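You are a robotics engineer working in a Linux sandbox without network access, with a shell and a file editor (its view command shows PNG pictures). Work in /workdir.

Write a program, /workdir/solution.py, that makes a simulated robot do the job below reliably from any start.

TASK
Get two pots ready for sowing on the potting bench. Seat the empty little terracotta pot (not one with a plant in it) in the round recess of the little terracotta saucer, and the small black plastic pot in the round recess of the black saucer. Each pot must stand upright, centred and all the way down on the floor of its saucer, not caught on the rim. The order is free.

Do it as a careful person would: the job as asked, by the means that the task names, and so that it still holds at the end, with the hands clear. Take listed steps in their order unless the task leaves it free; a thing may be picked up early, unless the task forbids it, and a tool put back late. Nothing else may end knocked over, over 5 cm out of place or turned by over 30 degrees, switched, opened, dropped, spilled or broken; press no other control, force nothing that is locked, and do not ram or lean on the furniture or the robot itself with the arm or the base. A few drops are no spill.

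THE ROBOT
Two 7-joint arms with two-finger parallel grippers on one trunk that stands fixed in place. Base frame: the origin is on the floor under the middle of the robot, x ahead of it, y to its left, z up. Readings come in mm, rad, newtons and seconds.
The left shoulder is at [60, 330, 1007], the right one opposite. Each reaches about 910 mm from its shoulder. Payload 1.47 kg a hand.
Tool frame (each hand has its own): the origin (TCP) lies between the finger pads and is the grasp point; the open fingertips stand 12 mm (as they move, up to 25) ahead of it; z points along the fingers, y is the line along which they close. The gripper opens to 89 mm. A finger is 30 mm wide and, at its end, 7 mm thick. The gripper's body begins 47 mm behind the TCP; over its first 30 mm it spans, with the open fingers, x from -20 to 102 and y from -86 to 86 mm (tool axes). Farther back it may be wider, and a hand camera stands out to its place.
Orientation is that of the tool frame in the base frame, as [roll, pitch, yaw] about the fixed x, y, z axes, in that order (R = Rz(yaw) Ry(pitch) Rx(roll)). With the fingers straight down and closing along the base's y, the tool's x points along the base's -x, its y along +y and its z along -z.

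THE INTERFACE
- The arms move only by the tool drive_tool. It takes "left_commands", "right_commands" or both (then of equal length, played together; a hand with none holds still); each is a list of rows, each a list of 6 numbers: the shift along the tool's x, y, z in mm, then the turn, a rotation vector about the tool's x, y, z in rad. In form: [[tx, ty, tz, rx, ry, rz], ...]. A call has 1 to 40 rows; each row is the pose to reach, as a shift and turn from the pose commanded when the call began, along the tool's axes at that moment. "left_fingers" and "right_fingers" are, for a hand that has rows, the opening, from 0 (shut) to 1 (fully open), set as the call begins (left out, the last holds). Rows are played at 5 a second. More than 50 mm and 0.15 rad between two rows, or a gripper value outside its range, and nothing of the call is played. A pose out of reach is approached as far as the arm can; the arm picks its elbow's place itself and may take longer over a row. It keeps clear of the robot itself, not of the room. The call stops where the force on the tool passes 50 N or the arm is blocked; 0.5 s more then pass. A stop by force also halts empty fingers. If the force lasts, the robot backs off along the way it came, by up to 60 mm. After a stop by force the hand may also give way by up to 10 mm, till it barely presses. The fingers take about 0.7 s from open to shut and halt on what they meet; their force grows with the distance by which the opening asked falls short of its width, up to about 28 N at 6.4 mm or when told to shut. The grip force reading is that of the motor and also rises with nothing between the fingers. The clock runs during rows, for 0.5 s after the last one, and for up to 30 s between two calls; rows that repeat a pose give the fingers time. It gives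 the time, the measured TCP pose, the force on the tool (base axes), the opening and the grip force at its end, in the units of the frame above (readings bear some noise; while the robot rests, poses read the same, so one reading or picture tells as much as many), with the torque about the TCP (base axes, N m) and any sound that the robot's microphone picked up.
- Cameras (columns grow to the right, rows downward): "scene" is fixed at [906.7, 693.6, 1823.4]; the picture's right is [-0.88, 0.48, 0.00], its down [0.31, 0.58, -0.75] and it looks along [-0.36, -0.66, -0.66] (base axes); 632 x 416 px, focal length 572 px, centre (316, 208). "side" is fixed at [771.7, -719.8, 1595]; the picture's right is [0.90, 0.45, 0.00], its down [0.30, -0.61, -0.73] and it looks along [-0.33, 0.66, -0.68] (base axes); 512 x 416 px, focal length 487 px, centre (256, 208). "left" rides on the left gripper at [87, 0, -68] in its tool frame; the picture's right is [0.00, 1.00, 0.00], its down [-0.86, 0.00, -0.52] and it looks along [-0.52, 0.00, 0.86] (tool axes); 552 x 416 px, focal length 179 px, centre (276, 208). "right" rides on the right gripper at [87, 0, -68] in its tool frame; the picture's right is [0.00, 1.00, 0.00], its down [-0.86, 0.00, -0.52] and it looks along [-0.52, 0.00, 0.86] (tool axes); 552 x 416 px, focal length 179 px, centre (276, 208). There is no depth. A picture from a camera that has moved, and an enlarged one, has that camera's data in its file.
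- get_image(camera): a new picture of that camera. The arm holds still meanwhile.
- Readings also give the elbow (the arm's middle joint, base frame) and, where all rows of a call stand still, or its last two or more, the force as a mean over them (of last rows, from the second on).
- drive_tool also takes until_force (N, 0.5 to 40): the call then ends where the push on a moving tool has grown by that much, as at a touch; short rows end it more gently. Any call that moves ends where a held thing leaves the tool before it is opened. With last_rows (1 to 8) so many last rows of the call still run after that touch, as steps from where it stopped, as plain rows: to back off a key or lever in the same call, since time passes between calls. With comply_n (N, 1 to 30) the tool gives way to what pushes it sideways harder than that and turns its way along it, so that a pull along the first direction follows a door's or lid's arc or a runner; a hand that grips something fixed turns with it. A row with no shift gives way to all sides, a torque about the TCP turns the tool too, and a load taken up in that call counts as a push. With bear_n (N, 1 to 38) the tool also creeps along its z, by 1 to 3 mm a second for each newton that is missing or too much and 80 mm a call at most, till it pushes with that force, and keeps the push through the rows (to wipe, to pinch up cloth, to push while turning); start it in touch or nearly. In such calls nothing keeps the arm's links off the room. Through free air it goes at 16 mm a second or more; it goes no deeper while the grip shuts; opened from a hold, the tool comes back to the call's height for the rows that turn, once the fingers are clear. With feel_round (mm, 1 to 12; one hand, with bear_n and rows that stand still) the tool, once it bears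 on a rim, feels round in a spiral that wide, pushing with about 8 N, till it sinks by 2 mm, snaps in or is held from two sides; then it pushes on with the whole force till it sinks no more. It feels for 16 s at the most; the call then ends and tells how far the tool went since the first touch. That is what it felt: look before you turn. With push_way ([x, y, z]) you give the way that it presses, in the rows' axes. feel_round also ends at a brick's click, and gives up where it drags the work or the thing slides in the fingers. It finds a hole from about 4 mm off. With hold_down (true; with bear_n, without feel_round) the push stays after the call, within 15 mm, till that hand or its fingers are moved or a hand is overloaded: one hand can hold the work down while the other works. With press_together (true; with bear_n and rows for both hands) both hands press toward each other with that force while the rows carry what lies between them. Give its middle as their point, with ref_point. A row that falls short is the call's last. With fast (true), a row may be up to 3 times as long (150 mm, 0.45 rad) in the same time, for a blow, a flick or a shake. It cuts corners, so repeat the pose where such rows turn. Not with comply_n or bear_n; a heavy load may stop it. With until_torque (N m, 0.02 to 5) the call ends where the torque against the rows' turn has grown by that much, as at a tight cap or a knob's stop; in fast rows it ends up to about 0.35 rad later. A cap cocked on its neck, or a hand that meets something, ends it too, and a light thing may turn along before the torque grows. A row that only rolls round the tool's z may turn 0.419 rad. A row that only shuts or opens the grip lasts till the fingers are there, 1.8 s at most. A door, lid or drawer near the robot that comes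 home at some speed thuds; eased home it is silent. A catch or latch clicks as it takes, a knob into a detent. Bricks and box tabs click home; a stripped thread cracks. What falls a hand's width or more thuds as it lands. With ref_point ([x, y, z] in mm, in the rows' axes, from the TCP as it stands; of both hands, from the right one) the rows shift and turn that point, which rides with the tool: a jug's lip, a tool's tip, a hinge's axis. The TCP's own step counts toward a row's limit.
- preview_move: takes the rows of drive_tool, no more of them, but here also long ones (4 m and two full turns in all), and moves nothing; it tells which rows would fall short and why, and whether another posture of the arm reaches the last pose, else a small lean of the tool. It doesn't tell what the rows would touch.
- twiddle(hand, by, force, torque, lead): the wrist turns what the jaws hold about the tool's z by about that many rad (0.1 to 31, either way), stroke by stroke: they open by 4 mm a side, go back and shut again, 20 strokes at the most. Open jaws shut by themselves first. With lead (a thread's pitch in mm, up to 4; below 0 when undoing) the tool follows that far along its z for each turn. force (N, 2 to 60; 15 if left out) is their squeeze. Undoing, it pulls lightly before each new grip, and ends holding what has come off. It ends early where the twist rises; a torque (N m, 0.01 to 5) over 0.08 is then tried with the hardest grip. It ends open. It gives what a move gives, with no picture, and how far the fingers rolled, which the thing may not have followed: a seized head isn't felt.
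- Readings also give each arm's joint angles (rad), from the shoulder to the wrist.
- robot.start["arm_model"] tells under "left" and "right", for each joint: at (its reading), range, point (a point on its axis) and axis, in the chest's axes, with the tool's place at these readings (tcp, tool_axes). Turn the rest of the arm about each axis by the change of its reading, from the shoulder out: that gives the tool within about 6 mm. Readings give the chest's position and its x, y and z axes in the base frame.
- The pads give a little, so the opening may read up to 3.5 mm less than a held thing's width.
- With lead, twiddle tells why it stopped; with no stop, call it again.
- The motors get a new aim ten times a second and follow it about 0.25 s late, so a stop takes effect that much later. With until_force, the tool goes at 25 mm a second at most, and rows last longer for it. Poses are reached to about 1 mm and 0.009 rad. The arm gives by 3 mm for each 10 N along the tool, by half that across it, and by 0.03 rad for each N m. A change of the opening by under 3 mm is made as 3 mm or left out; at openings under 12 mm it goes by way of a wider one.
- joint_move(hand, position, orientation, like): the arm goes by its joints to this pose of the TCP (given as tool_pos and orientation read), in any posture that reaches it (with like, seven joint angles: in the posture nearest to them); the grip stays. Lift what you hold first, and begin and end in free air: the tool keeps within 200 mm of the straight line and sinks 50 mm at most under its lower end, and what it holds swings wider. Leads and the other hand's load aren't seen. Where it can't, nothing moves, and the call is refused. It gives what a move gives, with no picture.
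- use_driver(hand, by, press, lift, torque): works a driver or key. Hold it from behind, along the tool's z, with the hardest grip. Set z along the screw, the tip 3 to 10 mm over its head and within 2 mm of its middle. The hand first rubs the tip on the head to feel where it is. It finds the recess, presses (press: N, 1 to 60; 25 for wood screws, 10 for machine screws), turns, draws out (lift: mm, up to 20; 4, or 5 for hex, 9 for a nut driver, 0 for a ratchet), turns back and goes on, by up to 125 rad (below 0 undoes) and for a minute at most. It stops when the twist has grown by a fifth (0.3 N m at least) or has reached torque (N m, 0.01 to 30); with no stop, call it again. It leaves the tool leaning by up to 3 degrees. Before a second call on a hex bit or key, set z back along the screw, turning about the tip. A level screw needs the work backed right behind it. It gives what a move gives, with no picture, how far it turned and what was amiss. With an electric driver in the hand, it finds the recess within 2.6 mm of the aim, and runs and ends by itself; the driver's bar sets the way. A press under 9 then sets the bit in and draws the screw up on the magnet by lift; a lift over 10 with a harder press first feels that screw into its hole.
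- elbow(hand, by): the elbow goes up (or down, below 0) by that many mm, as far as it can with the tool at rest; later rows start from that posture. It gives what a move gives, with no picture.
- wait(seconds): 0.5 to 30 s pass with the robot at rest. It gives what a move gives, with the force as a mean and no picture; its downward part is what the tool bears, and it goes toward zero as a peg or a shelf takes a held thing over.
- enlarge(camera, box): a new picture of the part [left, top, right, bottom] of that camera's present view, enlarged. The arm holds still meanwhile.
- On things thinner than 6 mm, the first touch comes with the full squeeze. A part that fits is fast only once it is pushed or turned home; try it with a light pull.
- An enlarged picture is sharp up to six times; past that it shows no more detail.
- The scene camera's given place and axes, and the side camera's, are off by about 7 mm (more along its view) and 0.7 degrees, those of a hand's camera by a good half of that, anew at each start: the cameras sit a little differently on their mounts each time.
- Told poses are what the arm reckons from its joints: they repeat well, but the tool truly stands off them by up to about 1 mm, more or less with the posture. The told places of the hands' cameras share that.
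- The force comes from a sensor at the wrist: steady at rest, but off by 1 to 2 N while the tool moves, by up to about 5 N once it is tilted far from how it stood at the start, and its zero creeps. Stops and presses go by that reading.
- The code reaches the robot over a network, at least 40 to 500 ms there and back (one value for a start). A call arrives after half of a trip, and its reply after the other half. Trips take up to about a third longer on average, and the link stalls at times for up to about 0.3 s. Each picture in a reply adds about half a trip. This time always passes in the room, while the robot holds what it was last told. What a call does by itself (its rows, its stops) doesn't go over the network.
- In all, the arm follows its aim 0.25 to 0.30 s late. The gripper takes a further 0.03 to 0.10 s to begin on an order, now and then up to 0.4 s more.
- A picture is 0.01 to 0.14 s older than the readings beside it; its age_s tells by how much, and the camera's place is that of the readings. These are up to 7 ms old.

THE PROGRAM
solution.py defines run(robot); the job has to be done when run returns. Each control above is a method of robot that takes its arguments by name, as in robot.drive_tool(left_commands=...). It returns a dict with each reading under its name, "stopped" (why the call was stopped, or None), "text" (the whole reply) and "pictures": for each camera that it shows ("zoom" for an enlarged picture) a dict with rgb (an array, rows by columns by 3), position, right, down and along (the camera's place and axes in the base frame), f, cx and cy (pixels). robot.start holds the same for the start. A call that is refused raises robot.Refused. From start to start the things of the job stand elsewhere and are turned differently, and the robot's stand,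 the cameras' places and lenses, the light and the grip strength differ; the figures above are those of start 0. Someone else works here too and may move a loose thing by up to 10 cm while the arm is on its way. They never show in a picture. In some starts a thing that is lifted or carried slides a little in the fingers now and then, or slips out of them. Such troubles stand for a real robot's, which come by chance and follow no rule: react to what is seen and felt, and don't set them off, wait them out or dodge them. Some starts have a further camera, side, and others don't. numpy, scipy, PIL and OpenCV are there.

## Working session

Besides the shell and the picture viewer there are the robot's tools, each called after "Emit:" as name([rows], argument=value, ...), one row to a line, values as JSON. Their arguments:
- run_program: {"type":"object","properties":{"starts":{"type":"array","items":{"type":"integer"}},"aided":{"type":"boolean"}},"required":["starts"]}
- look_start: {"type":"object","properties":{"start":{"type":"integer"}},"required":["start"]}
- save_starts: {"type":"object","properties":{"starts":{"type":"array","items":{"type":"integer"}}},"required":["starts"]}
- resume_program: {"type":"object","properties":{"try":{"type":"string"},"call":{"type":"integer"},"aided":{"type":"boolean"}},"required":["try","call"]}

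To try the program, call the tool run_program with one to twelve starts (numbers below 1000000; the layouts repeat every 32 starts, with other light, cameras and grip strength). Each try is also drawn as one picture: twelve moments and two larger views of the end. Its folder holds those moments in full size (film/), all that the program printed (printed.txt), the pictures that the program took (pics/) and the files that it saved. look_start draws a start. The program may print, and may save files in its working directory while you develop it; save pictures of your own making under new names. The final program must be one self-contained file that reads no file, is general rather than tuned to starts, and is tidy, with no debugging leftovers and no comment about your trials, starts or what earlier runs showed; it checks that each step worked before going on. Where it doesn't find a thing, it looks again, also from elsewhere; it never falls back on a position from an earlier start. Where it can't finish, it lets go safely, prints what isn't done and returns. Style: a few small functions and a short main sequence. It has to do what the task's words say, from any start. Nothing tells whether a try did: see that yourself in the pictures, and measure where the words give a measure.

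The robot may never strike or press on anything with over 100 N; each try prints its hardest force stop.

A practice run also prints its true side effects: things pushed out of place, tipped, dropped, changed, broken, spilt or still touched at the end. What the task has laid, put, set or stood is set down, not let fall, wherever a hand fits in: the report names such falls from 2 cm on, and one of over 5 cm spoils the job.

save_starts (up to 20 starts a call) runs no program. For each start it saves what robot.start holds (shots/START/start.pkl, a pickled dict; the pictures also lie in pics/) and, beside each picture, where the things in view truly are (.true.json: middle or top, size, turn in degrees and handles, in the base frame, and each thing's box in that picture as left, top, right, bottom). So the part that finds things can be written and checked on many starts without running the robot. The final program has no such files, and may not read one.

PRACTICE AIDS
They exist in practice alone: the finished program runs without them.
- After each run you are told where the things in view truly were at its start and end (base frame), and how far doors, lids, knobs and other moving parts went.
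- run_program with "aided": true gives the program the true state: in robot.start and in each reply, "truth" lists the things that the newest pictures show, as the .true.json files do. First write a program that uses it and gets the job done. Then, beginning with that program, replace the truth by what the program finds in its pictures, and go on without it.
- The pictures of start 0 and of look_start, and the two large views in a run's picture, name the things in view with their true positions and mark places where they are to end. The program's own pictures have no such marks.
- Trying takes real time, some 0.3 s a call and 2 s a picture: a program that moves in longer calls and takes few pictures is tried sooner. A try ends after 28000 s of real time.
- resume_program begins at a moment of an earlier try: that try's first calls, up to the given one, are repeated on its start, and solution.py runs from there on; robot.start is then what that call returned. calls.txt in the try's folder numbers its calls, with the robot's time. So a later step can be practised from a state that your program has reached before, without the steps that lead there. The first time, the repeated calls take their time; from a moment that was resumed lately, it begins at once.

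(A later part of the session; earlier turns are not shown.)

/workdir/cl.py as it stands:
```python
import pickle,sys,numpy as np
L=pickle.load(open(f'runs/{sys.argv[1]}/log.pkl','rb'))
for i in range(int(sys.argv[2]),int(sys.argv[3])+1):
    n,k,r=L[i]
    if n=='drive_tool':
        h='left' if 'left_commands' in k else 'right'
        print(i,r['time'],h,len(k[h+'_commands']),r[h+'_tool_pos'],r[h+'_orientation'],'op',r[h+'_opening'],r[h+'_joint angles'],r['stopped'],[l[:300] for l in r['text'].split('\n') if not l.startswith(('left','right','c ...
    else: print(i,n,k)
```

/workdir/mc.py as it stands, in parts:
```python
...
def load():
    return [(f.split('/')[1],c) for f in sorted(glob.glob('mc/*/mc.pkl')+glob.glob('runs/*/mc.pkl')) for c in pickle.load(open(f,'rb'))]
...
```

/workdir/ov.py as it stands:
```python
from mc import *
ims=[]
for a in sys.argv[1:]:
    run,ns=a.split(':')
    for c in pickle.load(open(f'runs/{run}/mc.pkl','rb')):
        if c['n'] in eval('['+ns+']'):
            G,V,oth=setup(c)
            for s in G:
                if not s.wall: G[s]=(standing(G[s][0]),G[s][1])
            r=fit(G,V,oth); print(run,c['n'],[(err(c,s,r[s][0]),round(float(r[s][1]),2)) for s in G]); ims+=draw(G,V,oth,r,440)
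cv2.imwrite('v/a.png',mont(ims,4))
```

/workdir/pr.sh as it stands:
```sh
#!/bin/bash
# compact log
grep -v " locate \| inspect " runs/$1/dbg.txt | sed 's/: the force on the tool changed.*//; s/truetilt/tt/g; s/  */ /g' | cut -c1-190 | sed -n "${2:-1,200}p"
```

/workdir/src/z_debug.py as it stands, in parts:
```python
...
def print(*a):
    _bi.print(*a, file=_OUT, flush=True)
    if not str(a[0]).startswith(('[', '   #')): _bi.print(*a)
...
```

```bash
cd /workdir && cat src/b_robot.py
```

```text
# ---------------------------------------------------------------- the robot

def glide(poses, step):
    """Rows along the poses, at most step mm apart, that start and end gently."""
    moves = [inv(a) @ b for a, b in zip(poses, poses[1:])]
    run = np.r_[0, np.cumsum([max(norm(m[:3, 3]) / step, norm(turn_of(m)) / 0.11, 1e-6) for m in moves])]
    count = int(run[-1]) + 3
    pace = np.minimum(np.minimum(np.arange(1, count + 1), np.arange(count, 0, -1)), 3)
    rows = []
    for at in np.cumsum(pace) / pace.sum() * run[-1]:
        k = min(np.searchsorted(run, at), len(moves)) - 1
        part = (at - run[k]) / (run[k + 1] - run[k])
        rows.append(poses[k] @ frame(part * moves[k][:3, 3], part * turn_of(moves[k])))
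    return rows + rows[-1:]


def take_picture(robot, camera):
    return robot.get_image(camera=camera)["pictures"][camera]


class Arm:
    def __init__(self, robot, side):
        self.robot, self.side = robot, side
        start = robot.start
        model = start["arm_model"][side]
        joint, tool_axes = np.array(model["point"]), np.array(model["tool_axes"])
        wrist = tool_axes @ (joint[5] - model["tcp"])
        self.shoulder = start["chest position"] + joint[1] @ start["chest axes"]
        self.length = norm(joint[3] - joint[1]) + norm(joint[5] - joint[3])
        self.wrist_back, self.wrist_aside = -wrist[2], norm(wrist[:2])
        self.roll_sign = np.sign(tool_axes[2] @ model["axis"][6])
        self.camera_errors = [(np.zeros(3), 1e-6)]
        self.held = np.eye(4)   # the pose of a held pot in the tool frame
        self.read(start)

    def read(self, readings):
        turn = Rotation.from_euler("xyz", readings[self.side + "_orientation"])
        self.pose = frame(readings[self.side + "_tool_pos"], turn.as_rotvec())
        self.opening = readings[self.side + "_opening"]
        self.elbow = np.array(readings[self.side + "_elbow"])
        self.last_joint = readings[self.side + "_joint angles"][6]

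    def pointing(self, position, way, roll=0.0):
        """The tool pose with its fingers along way; at roll 0 its x points away from the shoulder."""
        z = way / norm(way)
        y = np.cross(z, position - self.shoulder)
        y /= norm(y)
        pose = frame(position)
        pose[:3, :3] = np.c_[np.cross(y, z), y, z]
        return pose @ frame(turn=roll * UP)

    def posture(self, pose):
        """The shoulder-to-wrist distance and the wrist roll that a tool pose takes."""
        plain = self.pointing(pose[:3, 3], pose[:3, 2])
        wrist = apply(plain, np.array([-self.wrist_aside, 0, -self.wrist_back]))
        return norm(wrist - self.shoulder), np.arctan2(pose[:3, 0] @ plain[:3, 1], pose[:3, 0] @ plain[:3, 0])

    def roll(self):
        return np.unwrap([self.roll_sign * self.last_joint, self.posture(self.pose)[1]])[1]

    def body(self):
        """Blocks round the whole arm, for what it hides from the fixed cameras."""
        cube = slab(((-50, 50), (-50, 50), -50), ((-50, 50), (-50, 50), 50))
        joints = [self.shoulder, self.elbow, apply(self.pose, -self.wrist_back * UP), apply(self.pose, -100 * UP)]
        return [np.r_[a + cube, b + cube] for a, b in zip(joints, joints[1:])] + self.hand()

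    def hand(self):
        return [apply(self.pose, part) for part in hand_parts(self.opening)]

    def play(self, poses, opening=None, **options):
        """Drive through the poses, one a row. Returns why the arm stopped early, or None."""
        if opening is not None:
            options[self.side + "_fingers"] = opening / OPEN
        for first in range(0, len(poses), 40):
            moves = [inv(self.pose) @ pose for pose in poses[first:first + 40]]
            options[self.side + "_commands"] = [np.r_[m[:3, 3], turn_of(m)].round(4).tolist() for m in moves]
            reply = self.robot.drive_tool(**options)
            self.read(reply)
            if reply["stopped"]:
                return reply["stopped"]
        return None

    def move(self, *poses, step=35, **options):
        """Go through the poses, and check that the last one was reached."""
        stopped = self.play(glide([self.pose, *poses], step), **options)
        short = inv(self.pose) @ poses[-1]
        if stopped or norm(short[:3, 3]) > 6 or norm(turn_of(short)) > 0.06:
            raise Setback(f"the {self.side} arm did not get there: {stopped or 'out of reach'}")

    def set_fingers(self, opening):
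        self.play([self.pose] * 4, opening)

    def holds(self):
        """Whether the fingers have halted on a pot's wall."""
        return 3 < self.opening < AJAR - 15

    def travel(self, goal):
        """Take the empty hand to a pose through the air, rolling the wrist within its range."""
        start, rolls = self.pose, (self.roll(), self.posture(goal)[1])
        arch = min(0.25 * apart(start, goal) + 25 * abs(rolls[1] - rolls[0]), 70)
        poses = []
        for t in np.linspace(0, 1, 13)[1:]:
            mix = (1 - t) * start + t * goal
            pose = self.pointing(mix[:3, 3], mix[:3, 2], (1 - t) * rolls[0] + t * rolls[1])
            spare = np.clip(self.length - 25 - self.posture(pose)[0], 0, arch)
            lift = min(spare * np.sqrt(abs(np.sin(np.pi * t))), max(CRUISE - pose[2, 3], 0))
            poses.append(frame(lift * UP) @ pose)
        self.move(*poses, opening=OPEN)

    def park(self):
        """Draw the hand back to its own side, from where its camera overlooks the bench."""
        side = np.sign(self.shoulder[1])
        goal = self.pointing(self.shoulder + [250, 170 * side, 200], np.array([0.2, -0.2 * side, -1]), -1.6 * side)
        if norm(self.pose[:3, 3] - goal[:3, 3]) > 30:
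            self.travel(goal)

    def view(self, picture):
        """The hand camera's picture, corrected for how the camera sits, which the open fingers show."""
        pose = self.pose
        if self.opening > OPEN - 1.5:
            knuckles = apply(pose, slab(((-30, -15), (-200, 200), 0), ((-30, -15), (-200, 200), -60)))
            seen, share = fit({FINGERTIPS: (pose, (6, 6, 1e-4))}, [View(picture)], [knuckles])[FINGERTIPS]
            self.camera_errors.append(((inv(pose) @ seen)[:3, 3], np.nan_to_num(share) ** 12))
        errors, weights = zip(*self.camera_errors)
        return View(picture, -pose[:3, :3] @ np.average(errors, axis=0, weights=weights), self.hand())

    def look(self):
        return self.view(take_picture(self.robot, self.side))


class Cell:
    """The arms, the newest view of each camera, and where the things were last seen."""

    def __init__(self, robot):
        self.robot, pictures = robot, robot.start["pictures"]
        self.arms = [Arm(robot, "left"), Arm(robot, "right")]
        self.where = {}
        self.shifts = {camera: np.zeros(3) for camera in ("scene", "side") if camera in pictures}
        self.views = {camera: self.fixed_view(camera, pictures[camera]) for camera in self.shifts}
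        self.views |= {arm.side: arm.view(pictures[arm.side]) for arm in self.arms}
        self.first_views = list(self.views.values())

    def fixed_view(self, camera, picture):
        return View(picture, self.shifts[camera], [part for arm in self.arms for part in arm.body()])

    def refresh(self, *arms):
        """New views from the fixed cameras and from these hands."""
        self.views = {camera: self.fixed_view(camera, take_picture(self.robot, camera)) for camera in self.shifts}
        self.views |= {arm.side: arm.look() for arm in arms}

    def align(self, seen, camera):
        """Correct the fixed cameras' places by one thing's poses as seen by them and by this camera."""
        for fixed in self.shifts.keys() & seen.keys():
            error = seen[camera][:3, 3] - seen[fixed][:3, 3]
            self.shifts[fixed] += error
            self.views[fixed].eye += error

    def close_ups(self, pot):
        """Enlarged views of a pot from the fixed cameras that have it in their picture."""
        middle, views = apply(self.where[pot], 40 * UP), []
        for camera in self.shifts:
            view = self.views[camera]
            pixel, size = view.project(middle), view.hand.shape[::-1]
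            half = 125 * view.f / norm(middle - view.eye)
            if np.all((pixel > 0) & (pixel < size)):
                box = np.clip([pixel - half, pixel + half], 0, size).astype(int).ravel().tolist()
                picture = self.robot.enlarge(camera=camera, box=box)["pictures"]["zoom"]
                views.append(self.fixed_view(camera, picture))
        return views

    def others(self, *shapes):
        """The parts of the other things that may hide these or blend with them."""
        return [part for other, pose in self.where.items() for part in other.at(pose)
                if other not in shapes and (other.wall or other.colour == shapes[0].colour)]

    def is_clear(self, points):
        """Whether some view shows bare bench through each of the points."""
        return np.any([sample(view.bare, view.project(points)) > 0.5
                       for view in (*self.first_views, *self.views.values())], axis=0)
```

```bash
cd /workdir && cat src/c_task.py && cat src/z_debug.py
```

```text
# ---------------------------------------------------------------- finding the things

def grid(low, high, step):
    x, y = np.mgrid[low[0]:high[0]:step, low[1]:high[1]:step]
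    return np.dstack([x, y, np.full(x.shape, BENCH)])


def likely_spots(cell, shape):
    """The few spots on the whole bench where the views together speak most for a thing."""
    spots, others = grid(*WORKSPACE, 6), [] if shape.wall else cell.others(shape)
    scores = [matches(shape, spots.reshape(-1, 3), view, others).reshape(spots.shape[:2]) for view in cell.views.values()]
    evidence = sum(ndimage.maximum_filter(score, 5) - UNSURE + 0.1 * score for score in scores)
    for _ in range(3):
        if evidence.max() > 0.15:
            best = spots.reshape(-1, 3)[evidence.argmax()]
            evidence[norm(spots - best, axis=2) < 50] = 0
            yield frame(best)


def sight(cell, shape, near, view):
    """The pose that one view gives for a thing that stands about there, and the share confirmed."""
    others, spots = cell.others(shape), grid(near[:2, 3] - 36, near[:2, 3] + 37, 3).reshape(-1, 3)
    for saucer in JOBS.values():
        if shape.wall and saucer in cell.where and apart(near, cell.where[saucer]) < 30:
            spots[:, 2] += saucer.floor
    scores = matches(shape, spots, view, others)
    guess = frame(spots[scores.argmax()])
    if scores.max() < UNSURE + 0.05:
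        return guess, np.nan if scores.mean() > UNSURE / 2 else 0.0
    if shape.wall and view.shows_plant(shape, guess):
        return guess, np.nan
    pose, share = fit({shape: (guess, STANDING)}, [view], others)[shape]
    if shape.wall and share < 0.85:
        leaning, better = fit({shape: (guess, LOOSE)}, [view], others)[shape]
        if 0.08 < tilt_of(leaning) < 0.4 and 0 < leaning[2, 3] - BENCH < 30 and better > max(share + 0.1, 0.8):
            return leaning, better
    return pose, share


def locate(cell, shape, near):
    """Place a thing that stands about there, if the views agree on it; sharper views count more.
    Returns the pose that each confirming camera gives."""
    sights = {camera: sight(cell, shape, near, view) for camera, view in cell.views.items()}
    distance = {camera: norm(view.eye - near[:3, 3]) for camera, view in cell.views.items()}
    votes = [(share - 0.5) * (cell.views[camera].f / distance[camera]) ** 2 for camera, (_, share) in sights.items()]
    seen = {camera: pose for camera, (pose, share) in sights.items() if share >= CONFIRMED}
    if not seen or np.nansum(votes) < 0:
        return {}
    cell.where[shape] = seen[min(seen, key=distance.get)]
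    return seen


def survey(cell, shapes):
    """Look for things in the newest views: where they were, else anywhere. Returns those not found."""
    return [shape for shape in shapes if not any(
        locate(cell, shape, near) for near in chain([cell.where[shape]] if shape in cell.where else [],
                                                    likely_spots(cell, shape)))]


def find_things(cell, shapes):
    """Survey the bench, and look from elsewhere for as long as one of the things is missing."""
    missing = survey(cell, shapes)
    for (ahead, out), arm in product(((440, -200), (440, 120)), cell.arms):
        if missing:
            for other in cell.arms:
                other.park()
            arm.travel(arm.pointing(arm.shoulder + [ahead, out * np.sign(arm.shoulder[1]), 150], -UP))
            cell.refresh(*cell.arms)
            missing = survey(cell, missing)
    for shape in missing:
        cell.where.pop(shape, None)


def measure(cell, slacks, views):
    """Refine where a pot and its saucer are from several views at once. Returns the shares confirmed."""
    cell.where |= {shape: standing(cell.where[shape]) for shape in slacks if not shape.wall}
    found = fit({shape: (cell.where[shape], slack) for shape, slack in slacks.items()}, views, cell.others(*slacks))
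    cell.where |= {shape: pose for shape, (pose, share) in found.items() if share >= FOLLOWED}
    return {shape: share for shape, (_, share) in found.items()}


# ---------------------------------------------------------------- planning

@dataclass
class Plan:
    arm: Arm
    grip: np.ndarray        # the tool in the pot's frame, at the wall that the pot's x points to
    pick: np.ndarray        # the tool's pose at the pick
    cost: float
    direct: bool = True     # whether this arm takes the pot all the way


def grip_on(pot, pitch, flipped):
    """A pinch on the pot's wall, with the fingers along the wall and pitched about their closing line."""
    radius, height, slope = pot.wall
    down_the_wall = frame([radius, 0, height], [0, np.pi + slope, 0])
    return down_the_wall @ frame(turn=UP * (np.pi / 2 if flipped else -np.pi / 2)) @ frame(turn=[0, pitch, 0])


def hover(tool):
    return tool @ frame(-HOVER * UP)


def strain(arm, tool):
    """How awkward a tool pose is for the arm; 100 or more is out of reach."""
    stretch, roll = arm.posture(tool)
    spare = arm.length - stretch
    return (2 * ramp(spare, 130, 15) ** 2 + 4 * ramp(stretch, 340, 200) + 2 * ramp(abs(roll), 1.7, 2.4)
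            + 100 * (spare < 15 or abs(roll) > 2.4))


def crowding(cell, pot, tool):
    """How near the hand comes to the bench, the other pot or anything else at a tool pose."""
    points = apply(tool, HAND_POINTS)
    cost = 0.15 * (~cell.is_clear(points)).sum() + 100 * (points[:, 2].min() < BENCH + 15)
    for other in JOBS:
        if other is not pot and other in cell.where:
            local = apply(inv(cell.where[other]), points)
            gap = np.maximum(norm(local[:, :2], axis=1) - 55, local[:, 2] - other.height).min()
            cost += 8 * ramp(gap, 35, 0) ** 2
    return cost


def best_side(cell, arm, pot, pose, grip):
    """The cost and the tool pose of the best way round a pot at this pose, for this arm and grip."""
    options = []
    for azimuth in np.linspace(0, 2 * np.pi, 24, endpoint=False):
        tool = pose @ frame(turn=azimuth * UP) @ grip
        cost = max(strain(arm, t) for t in (tool, hover(tool), frame(NEAR * UP) @ tool))
        if cost < 100:
            outward = (pose[:3, 3] - arm.shoulder) / norm(pose[:3, 3] - arm.shoulder)
            cost += crowding(cell, pot, tool) + 0.02 * (tool[:3, 3] - pose[:3, 3]) @ outward + 1
        options.append((cost, tool))
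    return min(options, key=lambda option: option[0])


def plan_grip(cell, pot, start, goal):
    """The best arm and pinch for taking the pot from one pose to another."""
    plans = []
    for arm, pitch, flipped in product(cell.arms, (0, -0.2, 0.25, 0.5, 0.7, 0.85), (False, True)):
        grip = grip_on(pot, pitch, flipped)
        swivelled = grip_on(pot, pitch - np.clip(pitch / 3, 0, 0.15), flipped)  # the pinch takes up some pitch
        cost, pick = best_side(cell, arm, pot, start, grip)
        cost += best_side(cell, arm, pot, goal, swivelled)[0] + 5 * abs(pitch) + 8 * max(-pitch, 0)
        cost += 0.15 * abs(arm.posture(pick)[1] - arm.roll()) + 0.001 * apart(arm.pose, pick)
        plans.append(Plan(arm, grip, pick, cost))
    return min(plans, key=lambda plan: plan.cost)


def lift_needed(where, pot, spots):
    """How high the pot's foot has to be carried at these spots: low, unless the other pot is there."""
    lift = np.full(spots.shape[:-1], CARRY)
    for other in JOBS:
        if other is not pot and other in where:
            distance = norm(spots[..., :2] - apply(where[other], UP * other.height / 2)[:2], axis=-1)
            lift += other.height * ramp(distance, 132, 118)
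    return lift


def route(cell, where, pot, goal, arm=None):
    """The cost and the spots of the best way for the pot: over bare bench and round other things."""
    spots = grid(*WORKSPACE, 10)
    ends = [norm(spots[..., :2] - pose[:2, 3], axis=2) for pose in (where[pot], goal)]
    clear = ndimage.binary_closing(cell.is_clear(spots)) | (np.minimum(*ends) < 70)
    toll = 1 + 8 * ramp(10 * ndimage.distance_transform_edt(clear), 85, 20) ** 2
    toll += 0.4 * (ndimage.maximum_filter(lift_needed(where, pot, spots), 3) - CARRY)
    if arm:
        farthest = max(norm(pose[:2, 3] - arm.shoulder[:2]) for pose in (where[pot], goal))
        toll += 20 * ramp(norm(spots[..., :2] - arm.shoulder[:2], axis=2) - max(farthest, 680), 5, 30)
    toll[[0, -1]] = toll[:, [0, -1]] = 1e4
    toll, width = toll.ravel(), spots.shape[1]
    steps = {1: 1.0, width: 1.0, width - 1: 2 ** 0.5, width + 1: 2 ** 0.5}
    graph = sparse.diags([5 * size * (toll[k:] + toll[:-k]) for k, size in steps.items()], list(steps))
    cost, onward = dijkstra(graph.tocsr(), directed=False, indices=ends[1].argmin(), return_predecessors=True)
    cells = [ends[0].argmin()]
    while onward[cells[-1]] >= 0:
        cells.append(onward[cells[-1]])
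    return cost[cells[0]], ndimage.uniform_filter1d(spots.reshape(-1, 3)[cells], 5, axis=0, mode="nearest")


def seat_of(cell, pot):
    """The pose of the pot when it stands in its saucer."""
    return standing(cell.where[JOBS[pot]], JOBS[pot].floor)


def free_spot(cell, pot, start):
    """A bare place on the pot's way to its saucer, as near to both arms as can be."""
    spots = route(cell, cell.where | {pot: start}, pot, seat_of(cell, pot))[1]
    cost = np.max([norm(spots - arm.shoulder, axis=1) for arm in cell.arms], axis=0)
    cost += 500 * np.mean(~cell.is_clear(spots[:, None] + lathe((20, 0), (50, 0))), axis=1)
    for shape, pose in cell.where.items():
        if shape is not pot:
            cost += 1000 * ramp(norm(spots - pose[:3, 3], axis=1), 135, 100)
    return frame(spots[cost.argmin()])


def make_plan(cell, pot):
    """Straight into the saucer if one arm reaches both, else to a place where the other arm takes over."""
    start, seat = cell.where[pot], seat_of(cell, pot)
    plan = plan_grip(cell, pot, start, seat)
    if plan.cost >= 100:
        halfway = free_spot(cell, pot, start)
        plan = plan_grip(cell, pot, start, halfway)
        plan.direct = False
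        if max(plan.cost, plan_grip(cell, pot, halfway, seat).cost) >= 100:
            raise Setback(f"the {pot.name} or its saucer is out of reach")
    return plan


def next_pot(cell, pots):
    """The pot to move first so that both have a clear way."""
    def order_cost(first):
        where, total = dict(cell.where), 0.0
        for pot in sorted(pots, key=lambda other: other is not first):
            total += route(cell, where, pot, seat_of(cell, pot))[0]
            where[pot] = seat_of(cell, pot)
        return total
    return min(pots, key=order_cost)


# ---------------------------------------------------------------- the steps

def approach(cell, pot):
    """Hold a hand over the pot and measure it; plan anew if anything has been moved meanwhile."""
    for _ in range(4):
        before, plan = dict(cell.where), make_plan(cell, pot)
        for arm in cell.arms:
            if arm is not plan.arm:
                arm.park()
        plan.arm.travel(hover(plan.pick))
        cell.refresh(plan.arm)
        seen = locate(cell, pot, before[pot])
        if plan.arm.side in seen:
            cell.align(seen, plan.arm.side)
            survey(cell, [shape for shape in THINGS if shape is not pot])
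            if all(apart(cell.where[shape], pose) < 30 for shape, pose in before.items()):
                return plan
        elif survey(cell, [pot]):
            break
    raise Setback(f"the {pot.name} could not be measured")


def is_seated(cell, pot, views, tolerance):
    """Whether these views and close-ups show the pot upright and centred on its saucer's floor."""
    if apart(cell.where[pot], seat_of(cell, pot)) > 12 or tilt_of(cell.where[pot]) > 0.1:
        return False
    cell.where[pot] = standing(cell.where[pot], JOBS[pot].floor)
    shares = measure(cell, {pot: STANDING, JOBS[pot]: STANDING}, views + cell.close_ups(pot))
    refuted = any(share < FOLLOWED for share in shares.values())
    return not refuted and apart(cell.where[pot], seat_of(cell, pot)) < tolerance


def pinch_pose(pot_pose, grip, tool):
    """The tool pose that makes this grip on the pot at the side nearest to the given tool pose."""
    x, y, _ = apply(inv(pot_pose), tool[:3, 3])
    return pot_pose @ frame(turn=np.arctan2(y, x) * UP) @ grip


def inspect(cell, arm, pot, saucer=None):
    """Measure how the pot sits in the hand, and the saucer below it. Returns False if that is gone."""
    cell.where[pot] = arm.pose @ arm.held
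    slacks = {pot: LOOSE, saucer: STANDING} if saucer else {pot: LOOSE}
    shares = measure(cell, slacks, [arm.look(), *cell.close_ups(pot)])
    if not (arm.holds() and shares[pot] >= FOLLOWED):
        raise Setback(f"the {pot.name} is no longer firmly in the hand")
    arm.held = inv(arm.pose) @ cell.where[pot]
    return not shares.get(saucer, 1.0) < FOLLOWED


def pick_up(cell, pot, plan):
    """Close in on the pot's wall, looking again above the rim and astride it; pinch it and lift it."""
    arm, tool = plan.arm, pinch_pose(cell.where[pot], plan.grip, plan.pick)
    for height in (NEAR, 0):
        arm.move(frame(height * UP) @ tool, step=10, opening=AJAR, until_force=4)
        if not measure(cell, {pot: (5, 2, 0.01)}, [arm.look()])[pot] >= FOLLOWED:
            raise Setback(f"the {pot.name} is not in front of the fingers")
        tool = pinch_pose(cell.where[pot], plan.grip, tool)
    arm.move(tool)
    arm.set_fingers(0)
    if not arm.holds():
        raise Setback(f"the fingers missed the {pot.name}")
    arm.held = inv(arm.pose) @ cell.where[pot]
    arm.move(frame((BENCH + CARRY - cell.where[pot][2, 3]) * UP) @ arm.pose, step=10)
    inspect(cell, arm, pot)


def upright(pose, position, turn=0.0, part=1.0):
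    """The pot's pose put at a position and, by this part, straightened and turned about the vertical."""
    axis = np.cross(pose[:3, 2], UP)
    result = frame(turn=part * turn * UP) @ frame(turn=part * tilt_of(pose) * axis / max(norm(axis), 1e-9)) @ pose
    result[:3, 3] = position
    return result


def carry(cell, arm, pot, goal):
    """Take the held pot, low over the bench, to above the goal. Returns False if the arm can't reach it."""
    start, grip = arm.pose @ arm.held, inv(arm.held)
    end = upright(start, goal[:3, 3])
    spots, turn = np.array([goal[:3, 3]]), 0.0
    if apart(start, goal) > 40:
        cost, place = best_side(cell, arm, pot, end, grip)
        if cost >= 100:
            return False
        bearing = np.unwrap([np.arctan2(*(pose[1::-1, 3] - arm.shoulder[1::-1])) for pose in (arm.pose, place)])
        about = bearing[1] - bearing[0] + arm.roll() - arm.posture(place)[1]
        turn = np.unwrap([about, turn_of(place @ arm.held @ inv(end))[2]])[1]
        spots = np.r_[[start[:3, 3]], route(cell, cell.where, pot, goal, arm)[1][2:-2], spots]
    spots[:, 2] = BENCH + lift_needed(cell.where, pot, spots)
    parts = np.arange(1, len(spots) + 1) / len(spots)
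    arm.move(*(upright(start, spot, turn, part) @ grip for spot, part in zip(spots, parts)), step=22)
    cell.where[pot] = arm.pose @ arm.held
    return True


def line_up(cell, arm, pot):
    """Bring the held pot above its saucer, following that if it has been moved. Returns whether it is there."""
    for _ in range(5):
        if not carry(cell, arm, pot, seat_of(cell, pot)):
            break
        if not inspect(cell, arm, pot, JOBS[pot]):
            cell.refresh(arm)
            if survey(cell, [JOBS[pot]]):
                break
        elif apart(cell.where[pot], seat_of(cell, pot)) < 6:
            return True
    return False


def hold_above(arm, goal, height):
    arm.move(upright(arm.pose @ arm.held, goal[:3, 3] + height * UP) @ inv(arm.held), step=8, until_force=5)


def touch_down(arm, depth):
    """Lower the hand slowly until what it holds bears on something. Returns whether it did."""
    start = arm.pose
    return arm.play([frame(-down * UP) @ start for down in np.arange(1, depth, 1.2)], until_force=3) is not None


def set_down(cell, arm, pot, goal):
    """Stand the held pot on the goal and draw the fingers out."""
    hold_above(arm, goal, 6)
    touched = touch_down(arm, 18)
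    cell.where[pot] = arm.pose @ arm.held
    if not touched or cell.where[pot][2, 3] > goal[2, 3] + 7:
        raise Setback(f"the {pot.name} did not come down where it should")
    arm.set_fingers(AJAR)
    arm.move(hover(arm.pose), step=15)


def deliver(cell, pot, plan):
    """Move the pot into its saucer or, where this arm can't, to a free place on the way."""
    arm, start = plan.arm, cell.where[pot]
    pick_up(cell, pot, plan)
    if plan.direct and line_up(cell, arm, pot):
        hold_above(arm, seat_of(cell, pot), 9)
        inspect(cell, arm, pot, JOBS[pot])
        set_down(cell, arm, pot, seat_of(cell, pot))
    else:
        halfway = free_spot(cell, pot, start)
        if not carry(cell, arm, pot, halfway):
            raise Setback(f"no free place for the {pot.name} is in reach")
        inspect(cell, arm, pot)
        set_down(cell, arm, pot, halfway)


def seat(cell, pot):
    """Move the pot until it is seen to stand centred in its saucer."""
    for tolerance in np.linspace(CENTRED, 2 * CENTRED, 5):
        plan = approach(cell, pot)
        if is_seated(cell, pot, [cell.views[plan.arm.side]], tolerance):
            return
        deliver(cell, pot, plan)
        if is_seated(cell, pot, [plan.arm.look()], tolerance):
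            return
    raise Setback(f"the {pot.name} is not centred yet")


def withdraw(cell):
    """Set down whatever is held, draw the hands back and take a fresh look."""
    for arm in cell.arms:
        with suppress(Setback, cell.robot.Refused):
            if arm.opening < OPEN - 5:
                arm.play([arm.pose])
                if arm.holds():
                    touch_down(arm, CARRY + 15)
                    arm.set_fingers(AJAR)
                arm.play(glide([arm.pose, hover(arm.pose)], 15))
            arm.park()
    cell.refresh(*cell.arms)


def run(robot):
    cell, todo, tries = Cell(robot), list(JOBS), dict.fromkeys(JOBS, 0)
    for _ in range(ROUNDS):
        try:
            find_things(cell, [*todo, *(JOBS[pot] for pot in todo)])
            while ready := [pot for pot in todo if pot in cell.where and JOBS[pot] in cell.where]:
                pot = next_pot(cell, [pot for pot in ready if tries[pot] < 3] or ready)
                tries[pot] += 1
                seat(cell, pot)
                todo.remove(pot)
        except (Setback, robot.Refused) as trouble:
            print("Looking again:", trouble)
        withdraw(cell)
        views = [cell.views[arm.side] for arm in cell.arms]
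        todo = [pot for pot in JOBS if pot in todo or not is_seated(cell, pot, views, 2 * CENTRED)]
        if not todo:
            break
    for pot, saucer in JOBS.items():
        print(f"The {pot.name} is {'NOT ' if pot in todo else ''}seated in the {saucer.name}.")


# ================= DEBUG
import pickle as _pk, traceback as _tb, time as _time
np.set_printoptions(precision=1, suppress=True, linewidth=200)
_NAMES = {'little clay pot': 'clay pot', 'small plastic plant pot': 'black pot', 'little clay saucer': 'clay saucer', 'black saucer': 'black saucer'}
import builtins as _bi
_OUT = open('dbg.txt', 'w')
def print(*a):
    _bi.print(*a, file=_OUT, flush=True)
    if not str(a[0]).startswith(('[', '   #')): _bi.print(*a)
_TR = {}; _LOG = []; _NOW = [0]
def _note(r):
    for t in r.get('truth') or []:
        if 'top' in t and t['name'] in ('clay saucer', 'black saucer'): _TR[t['name']] = (np.array(t['top'][:2] + [890.]), 0)
        elif t['name'] in _NAMES and 'centre' in t: _TR[_NAMES[t['name']]] = (np.array(t['centre']), t.get('tilt'))
    _NOW[0] = r.get('time', _NOW[0])
class _Rob:
    def __init__(s, r):
        s.r = r; s.start = dict(r.start); s.Refused = r.Refused; s.n = 0; _note(r.start); _LOG.append(('start', {}, r.start))
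        if _NOSIDE: s.start['pictures'] = {k: v for k, v in r.start['pictures'].items() if k != 'side'}
    def __getattr__(s, name):
        def f(**k):
            r = getattr(s.r, name)(**k); s.n += 1; _note(r); _LOG.append((name, k, r))
            if name == 'drive_tool':
                h = 'left' if 'left_commands' in k else 'right'
                if r['stopped'] or 'sound' in r['text'] or k.get(h + '_fingers') == 0:
                    print(f"   #{s.n} {r['time']} {h} n{len(k[h+'_commands'])} {r[h+'_tool_pos']} F{r[h+'_force']} op{r[h+'_opening']} {(r['stopped'] or '')[:110]}", [l for l in r['text'].split('\n') if not l.startswith(('left', 'right', 'chest', 'time', 'stopped'))] or '')
            return r
        return f
def _err(shape, pose):
    if pose is None: return 'None'
    mid = apply(pose, UP * shape.height / 2); t = _TR.get(shape.name)
    return f"{pose[:3,3]} tilt {np.degrees(tilt_of(pose)):.1f}" + (f" ERR {mid - t[0]} truetilt {t[1]}" if t else '')
_SH = [0]
def _wrap(name, show):
    g = globals(); f = g[name]
    def w(*a, **k):
        r = f(*a, **k); m = show(r, *a, **k)
        if m: print(f"[{len(_LOG)-1}] {name}", m)
        return r
    g[name] = w
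_f2 = lambda d: {getattr(k, 'name', k): round(float(v), 2) for k, v in d.items()}
_wrap('sight', lambda r, *a, **k: _SH.append(round(float(r[1]), 2)))
_wrap('locate', lambda r, c, s, near: f"{s.name} near {near[:2,3].astype(int)} -> {_err(s, c.where[s]) if r else None} {_SH[-len(c.views):]}")
_wrap('measure', lambda r, c, sl, v: ' | '.join(f"{s.name} {_err(s, c.where[s])} {r[s]:.2f}" for s in sl))
_wrap('inspect', lambda r, c, arm, s, *a: f"{r} rim in tool {apply(arm.held, UP*s.height)}")
_wrap('make_plan', lambda r, c, s: f"{s.name} {r.arm.side} direct {r.direct} cost {r.cost:.1f} posture {np.array(r.arm.posture(r.pick))} pitch {np.degrees(np.arcsin(r.grip[1,2])):.0f}")
_wrap('is_seated', lambda r, c, s, v, t: f"{s.name} {r} off {c.where[s][:3,3]-seat_of(c,s)[:3,3]}")
_MC = []; _vi = View.__init__; _me = measure
def _vinit(s, picture, shift=0.0, hand=()):
    _vi(s, picture, shift, hand); s.args = (picture, np.array(shift) + 0, list(hand), 1 if picture['f'] < 300 else 6)
View.__init__ = _vinit
def measure(c, sl, v):
    _MC.append(dict(n=len(_LOG) - 1, slacks={s.name: x for s, x in sl.items()}, where={s.name: p.copy() for s, p in c.where.items()}, views=[x.args for x in v], truth=dict(_TR)))
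    return _me(c, sl, v)
_run = run
def run(robot):
    try: _run(_Rob(robot))
    except Exception: print(_tb.format_exc()); raise
    finally: _pk.dump(_LOG, open('log.pkl', 'wb')); _pk.dump(_MC, open('mc.pkl', 'wb'))
```

```bash
cd /workdir && python cl.py 011_start5003 24 29; ./pr.sh runs/011_start5003 | tail -40; python ov.py 011_start419:17,20,26
```

```text
24 get_image {'camera': 'right'}
25 enlarge {'camera': 'scene', 'box': [264, 248, 376, 359]}
26 36.2 right 10 [561.1, 54.0, 1077.1] [2.985, -0.003, 2.201] op 88.4 [3.06, -0.93, -1.578, 1.122, -1.047, 1.686, -1.096] None []
27 44.8 right 40 [312.4, -497.3, 1206.4] [-3.042, 0.256, -1.979] op 88.4 [0.695, -0.935, -0.667, 1.827, -0.384, 1.857, 2.026] None []
28 45.9 right 2 [310.4, -499.6, 1206.4] [-3.053, 0.265, -2.024] op 88.4 [0.675, -0.932, -0.668, 1.829, -0.375, 1.852, 2.054] None []
29 get_image {'camera': 'scene'}
011_start419 17 [(array([ 7.3, -2.5, -5.4]), 0.77), (array([1.2, 1.2, 0. ]), 0.86)]
011_start419 20 [(array([ 7.2, -2.3, -4.9]), 0.81), (array([ 1.2,  0.9, -0. ]), 0.94)]
011_start419 26 [(array([ 1.6, -1.1,  0.5]), 1.0), (array([-4. ,  7.1,  0. ]), 0.77)]grep: runs/runs/011_start5003/dbg.txt: No such file or directory
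```

View /workdir/v/a.png

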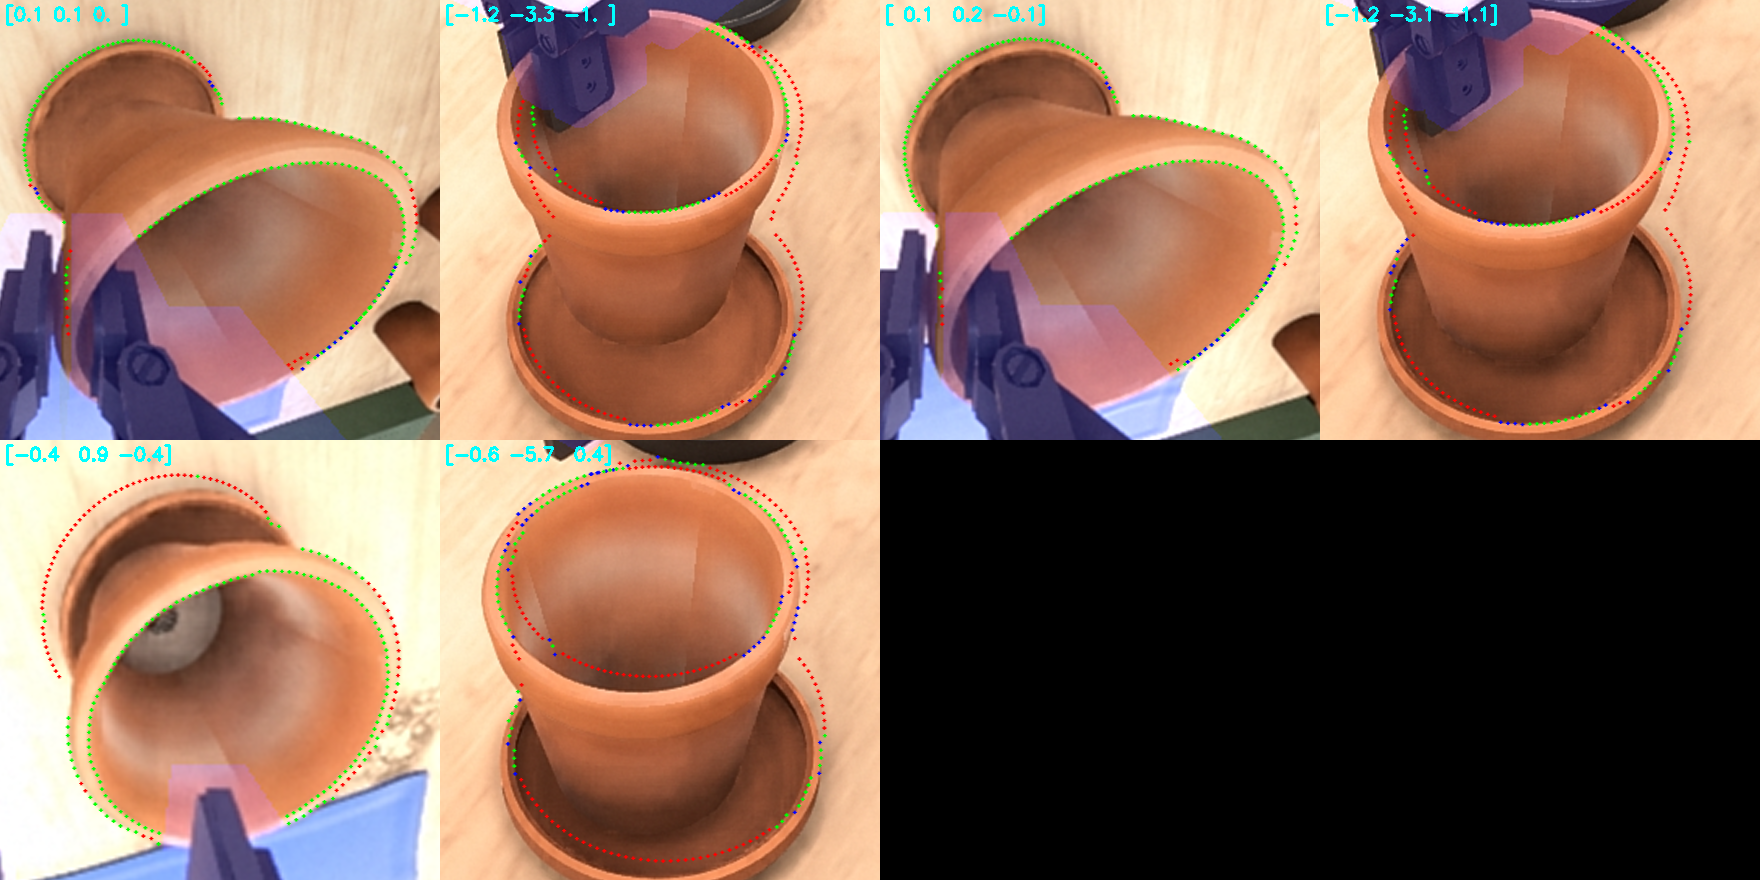

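```bash
cd /workdir && ./pr.sh 011_start5003 | cut -c1-220 | sed -n 1,60p; python - <<'E'
import pickle
L=pickle.load(open('runs/011_start5003/log.pkl','rb'))
for i in (26,):
    print(L[i][2]['text']); 
    for r in L[i][1]['right_commands']: print(r)
print(L[23][2]['text'])
E
```

```text
[0] make_plan black pot right direct True cost 3.1 posture [530.2 -1.6] pitch 0
[4] is_seated black pot False off [ 6.3 -138.3 -4.5]
[6] measure black pot [ 700.6 -185.1 878.6] tilt 0.0 ERR [ 0.6 -0.1 -1.4] tt 0 0.89
[8] measure black pot [ 700.6 -185.3 878.7] tilt 0.2 ERR [ 0.7 -0.3 -1.3] tt 0 0.92
 #10 17.9 right n4 [653.6, -198.7, 967.3] F[0.2, -0.1, 0.0] op10.4 
[13] measure black pot [ 700.9 -184.8 916.3] tilt 0.2 ERR [ 0.7 0.1 -1.7] tt 0 0.93
[16] measure black pot [693.5 -45. 916.9] tilt 0.8 ERR [-0.6 0.3 -0.1] tt 0 0.89 | black saucer [694.6 -46.9 879.9] tilt 0.0 ERR [ 0.6 0.1 -0.1] tt 0 1.00
[19] measure black pot [694.7 -48.1 892.8] tilt 0.8 ERR [-0.1 0.4 -0.2] tt 1 0.91 | black saucer [694.6 -47.1 879.9] tilt 0.0 ERR [ 0.6 -0.1 -0.1] tt 0 1.00
 #21 29.5 right n15 [647.4, -61.4, 971.3] F[0.0, 0.0, 0.5] op10.4 stopped in row 9 (right hand)
[25] measure black pot [694.4 -47.2 883.9] tilt 0.0 ERR [ 0.4 -0.2 -0.1] tt 0 0.88 | black saucer [694.2 -47.3 880. ] tilt 0.0 ERR [ 0.2 -0.3 -0. ] tt 0 1.00
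[25] is_seated black pot True off [ 0.2 0.1 -0.1]
[25] make_plan clay pot right direct True cost 0.5 posture [569.6 -1.6] pitch 0
Looking again: the right arm did not get there: out of reach
[32] measure black pot [695.3 -51.6 884. ] tilt 0.1 ERR [ 1.2 -4.6 0. ] tt 0 0.91 | black saucer [694.9 -51.7 880. ] tilt 0.0 ERR [ 0.9 -4.7 -0. ] tt 0 0.99
[32] is_seated black pot True off [0.3 0. 0. ]
[32] make_plan clay pot right direct True cost 0.5 posture [565.4 1.5] pitch 0
[35] is_seated clay pot False off [-66.3 494.3 -6.3]
[37] measure clay pot [571.2 152.1 879.5] tilt 0.4 ERR [ 3. -0.7 0. ] tt 0 0.90
[39] measure clay pot [571.1 152.3 879.4] tilt 0.4 ERR [ 2.7 -0.6 -0.1] tt 0 0.93
 #41 61.4 right n4 [537.8, 113.4, 974.1] F[0.0, 0.7, 0.8] op11.8 
[44] measure clay pot [570.4 149.9 913.5] tilt 1.2 ERR [ 3. -0.3 -1. ] tt 2 1.00
[47] measure clay pot [ 634.8 -342.2 916.1] tilt 0.6 ERR [ 0.2 -1.9 0.6] tt 1 1.00 | clay saucer [ 637. -347.5 880. ] tilt 0.0 ERR [ 0.9 -1.5 -0. ] tt 0 0.99
[50] measure clay pot [ 637.2 -347.2 895.3] tilt 0.1 ERR [ 0.2 -2.1 0.8] tt 1 1.00 | clay saucer [ 637.1 -347.2 879.9] tilt 0.0 ERR [ 1.1 -1.2 -0.1] tt 0 0.99
 #52 75.9 right n15 [587.6, -352.0, 980.7] F[0.3, -0.1, -1.7] op11.8 stopped in row 7 (right hand)
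[56] measure clay pot [ 638.6 -346.4 885.9] tilt 0.1 ERR [ 1.6 -1.4 0.4] tt 0 0.99 | clay saucer [ 638.7 -346.7 880. ] tilt 0.0 ERR [ 2.7 -0.7 0. ] tt 0 0.97
[56] is_seated clay pot True off [-0. 0.3 -0.1]
[63] measure clay pot [ 637.3 -348.7 886.1] tilt 0.1 ERR [ 0.2 -3.7 0.6] tt 0 1.00 | clay saucer [ 637.2 -349.1 879.9] tilt 0.0 ERR [ 1.2 -3.1 -0.1] tt 0 0.99
[63] is_seated clay pot True off [0. 0.4 0.1]
[64] measure black pot [695.6 -51.1 884. ] tilt 0.0 ERR [ 1.6 -4.1 0. ] tt 0 0.92 | black saucer [695.2 -51.2 880. ] tilt 0.0 ERR [ 1.2 -4.2 -0. ] tt 0 1.00
[64] is_seated black pot True off [0.5 0. 0. ]
The clay pot is seated in the clay saucer.
The black pot is seated in the black saucer.
time: 36.2
left_tool_pos: [309.9, 500.6, 1206.9]
left_orientation: [3.052, 0.258, 2.021]
left_force: [0.2, 0.1, -0.1]
left_wrist_torque: [-0.02, 0.02, -0.01]
left_opening: 88.8
left_gripper_force: 0.0
left_joint angles: [-0.543, -0.513, -0.18, 1.841, 0.187, 1.778, 1.374]
left_elbow: [-29.0, 287.0, 1288.1]
right_tool_pos: [561.1, 54.0, 1077.1]
right_orientation: [2.985, -0.003, 2.201]
right_force: [0.1, 0.0, 0.3]
right_wrist_torque: [0.01, 0.02, 0.01]
right_opening: 88.4
right_gripper_force: 0.0
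right_joint angles: [3.06, -0.93, -1.578, 1.122, -1.047, 1.686, -1.096]
right_elbow: [298.8, -297.2, 1182.0]
right hand out of reach, approached as far as the arm can: row 6 (row 6: joint 1 at its end (1 is at the shoulder); short by 10.0 mm and 0.017 rad)
right joints allow a turn about the tool's z of: [4.189, -1.92]
chest position: [-0.1, -0.0, 1006.9]
chest axes: [[1.0, 0.0, -0.0001], [0.0, 1.0, -0.0001], [0.0001, 0.0001, 1.0]]
[7.4688, -1.2745, -7.6351, -0.0009, 0.003, -0.0186]
[23.9341, -4.5773, -20.6535, -0.003, 0.0097, -0.0598]
[52.6925, -11.6429, -33.3607, -0.0074, 0.0212, -0.132]
[82.7868, -19.6872, -41.6286, -0.0129, 0.0329, -0.2079]
[113.6165, -28.6656, -44.3949, -0.0195, 0.0445, -0.2857]
[144.1261, -38.3762, -40.7482, -0.0269, 0.0556, -0.3625]
[172.9874, -48.421, -30.6576, -0.0348, 0.0657, -0.4346]
[188.0297, -54.7154, -17.2073, -0.0392, 0.0708, -0.472]
[194.7918, -57.7701, -9.4199, -0.0413, 0.073, -0.4888]
[194.7918, -57.7701, -9.4199, -0.0413, 0.073, -0.4888]
time: 33.6
left_tool_pos: [309.9, 500.5, 1206.9]
left_orientation: [3.053, 0.257, 2.021]
left_force: [0.0, -0.2, -0.1]
left_wrist_torque: [0.03, 0.0, 0.0]
left_opening: 88.8
left_gripper_force: 0.1
left_joint angles: [-0.543, -0.513, -0.18, 1.841, 0.187, 1.778, 1.374]
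left_elbow: [-29.0, 287.0, 1288.1]
right_tool_pos: [638.9, -63.5, 1041.0]
right_orientation: [3.013, 0.0, 1.862]
right_force: [0.2, -0.2, 0.1]
right_wrist_torque: [0.02, 0.03, 0.0]
right_opening: 44.0
right_gripper_force: 0.0
right_joint angles: [2.934, -0.705, -2.059, 1.194, -0.667, 1.452, -1.103]
right_elbow: [274.2, -327.9, 1214.0]
right joints allow a turn about the tool's z of: [4.189, -2.094]
chest position: [-0.1, -0.1, 1006.9]
chest axes: [[1.0, 0.0, 0.0], [0.0, 1.0, 0.0], [0.0, 0.0, 1.0]]
```

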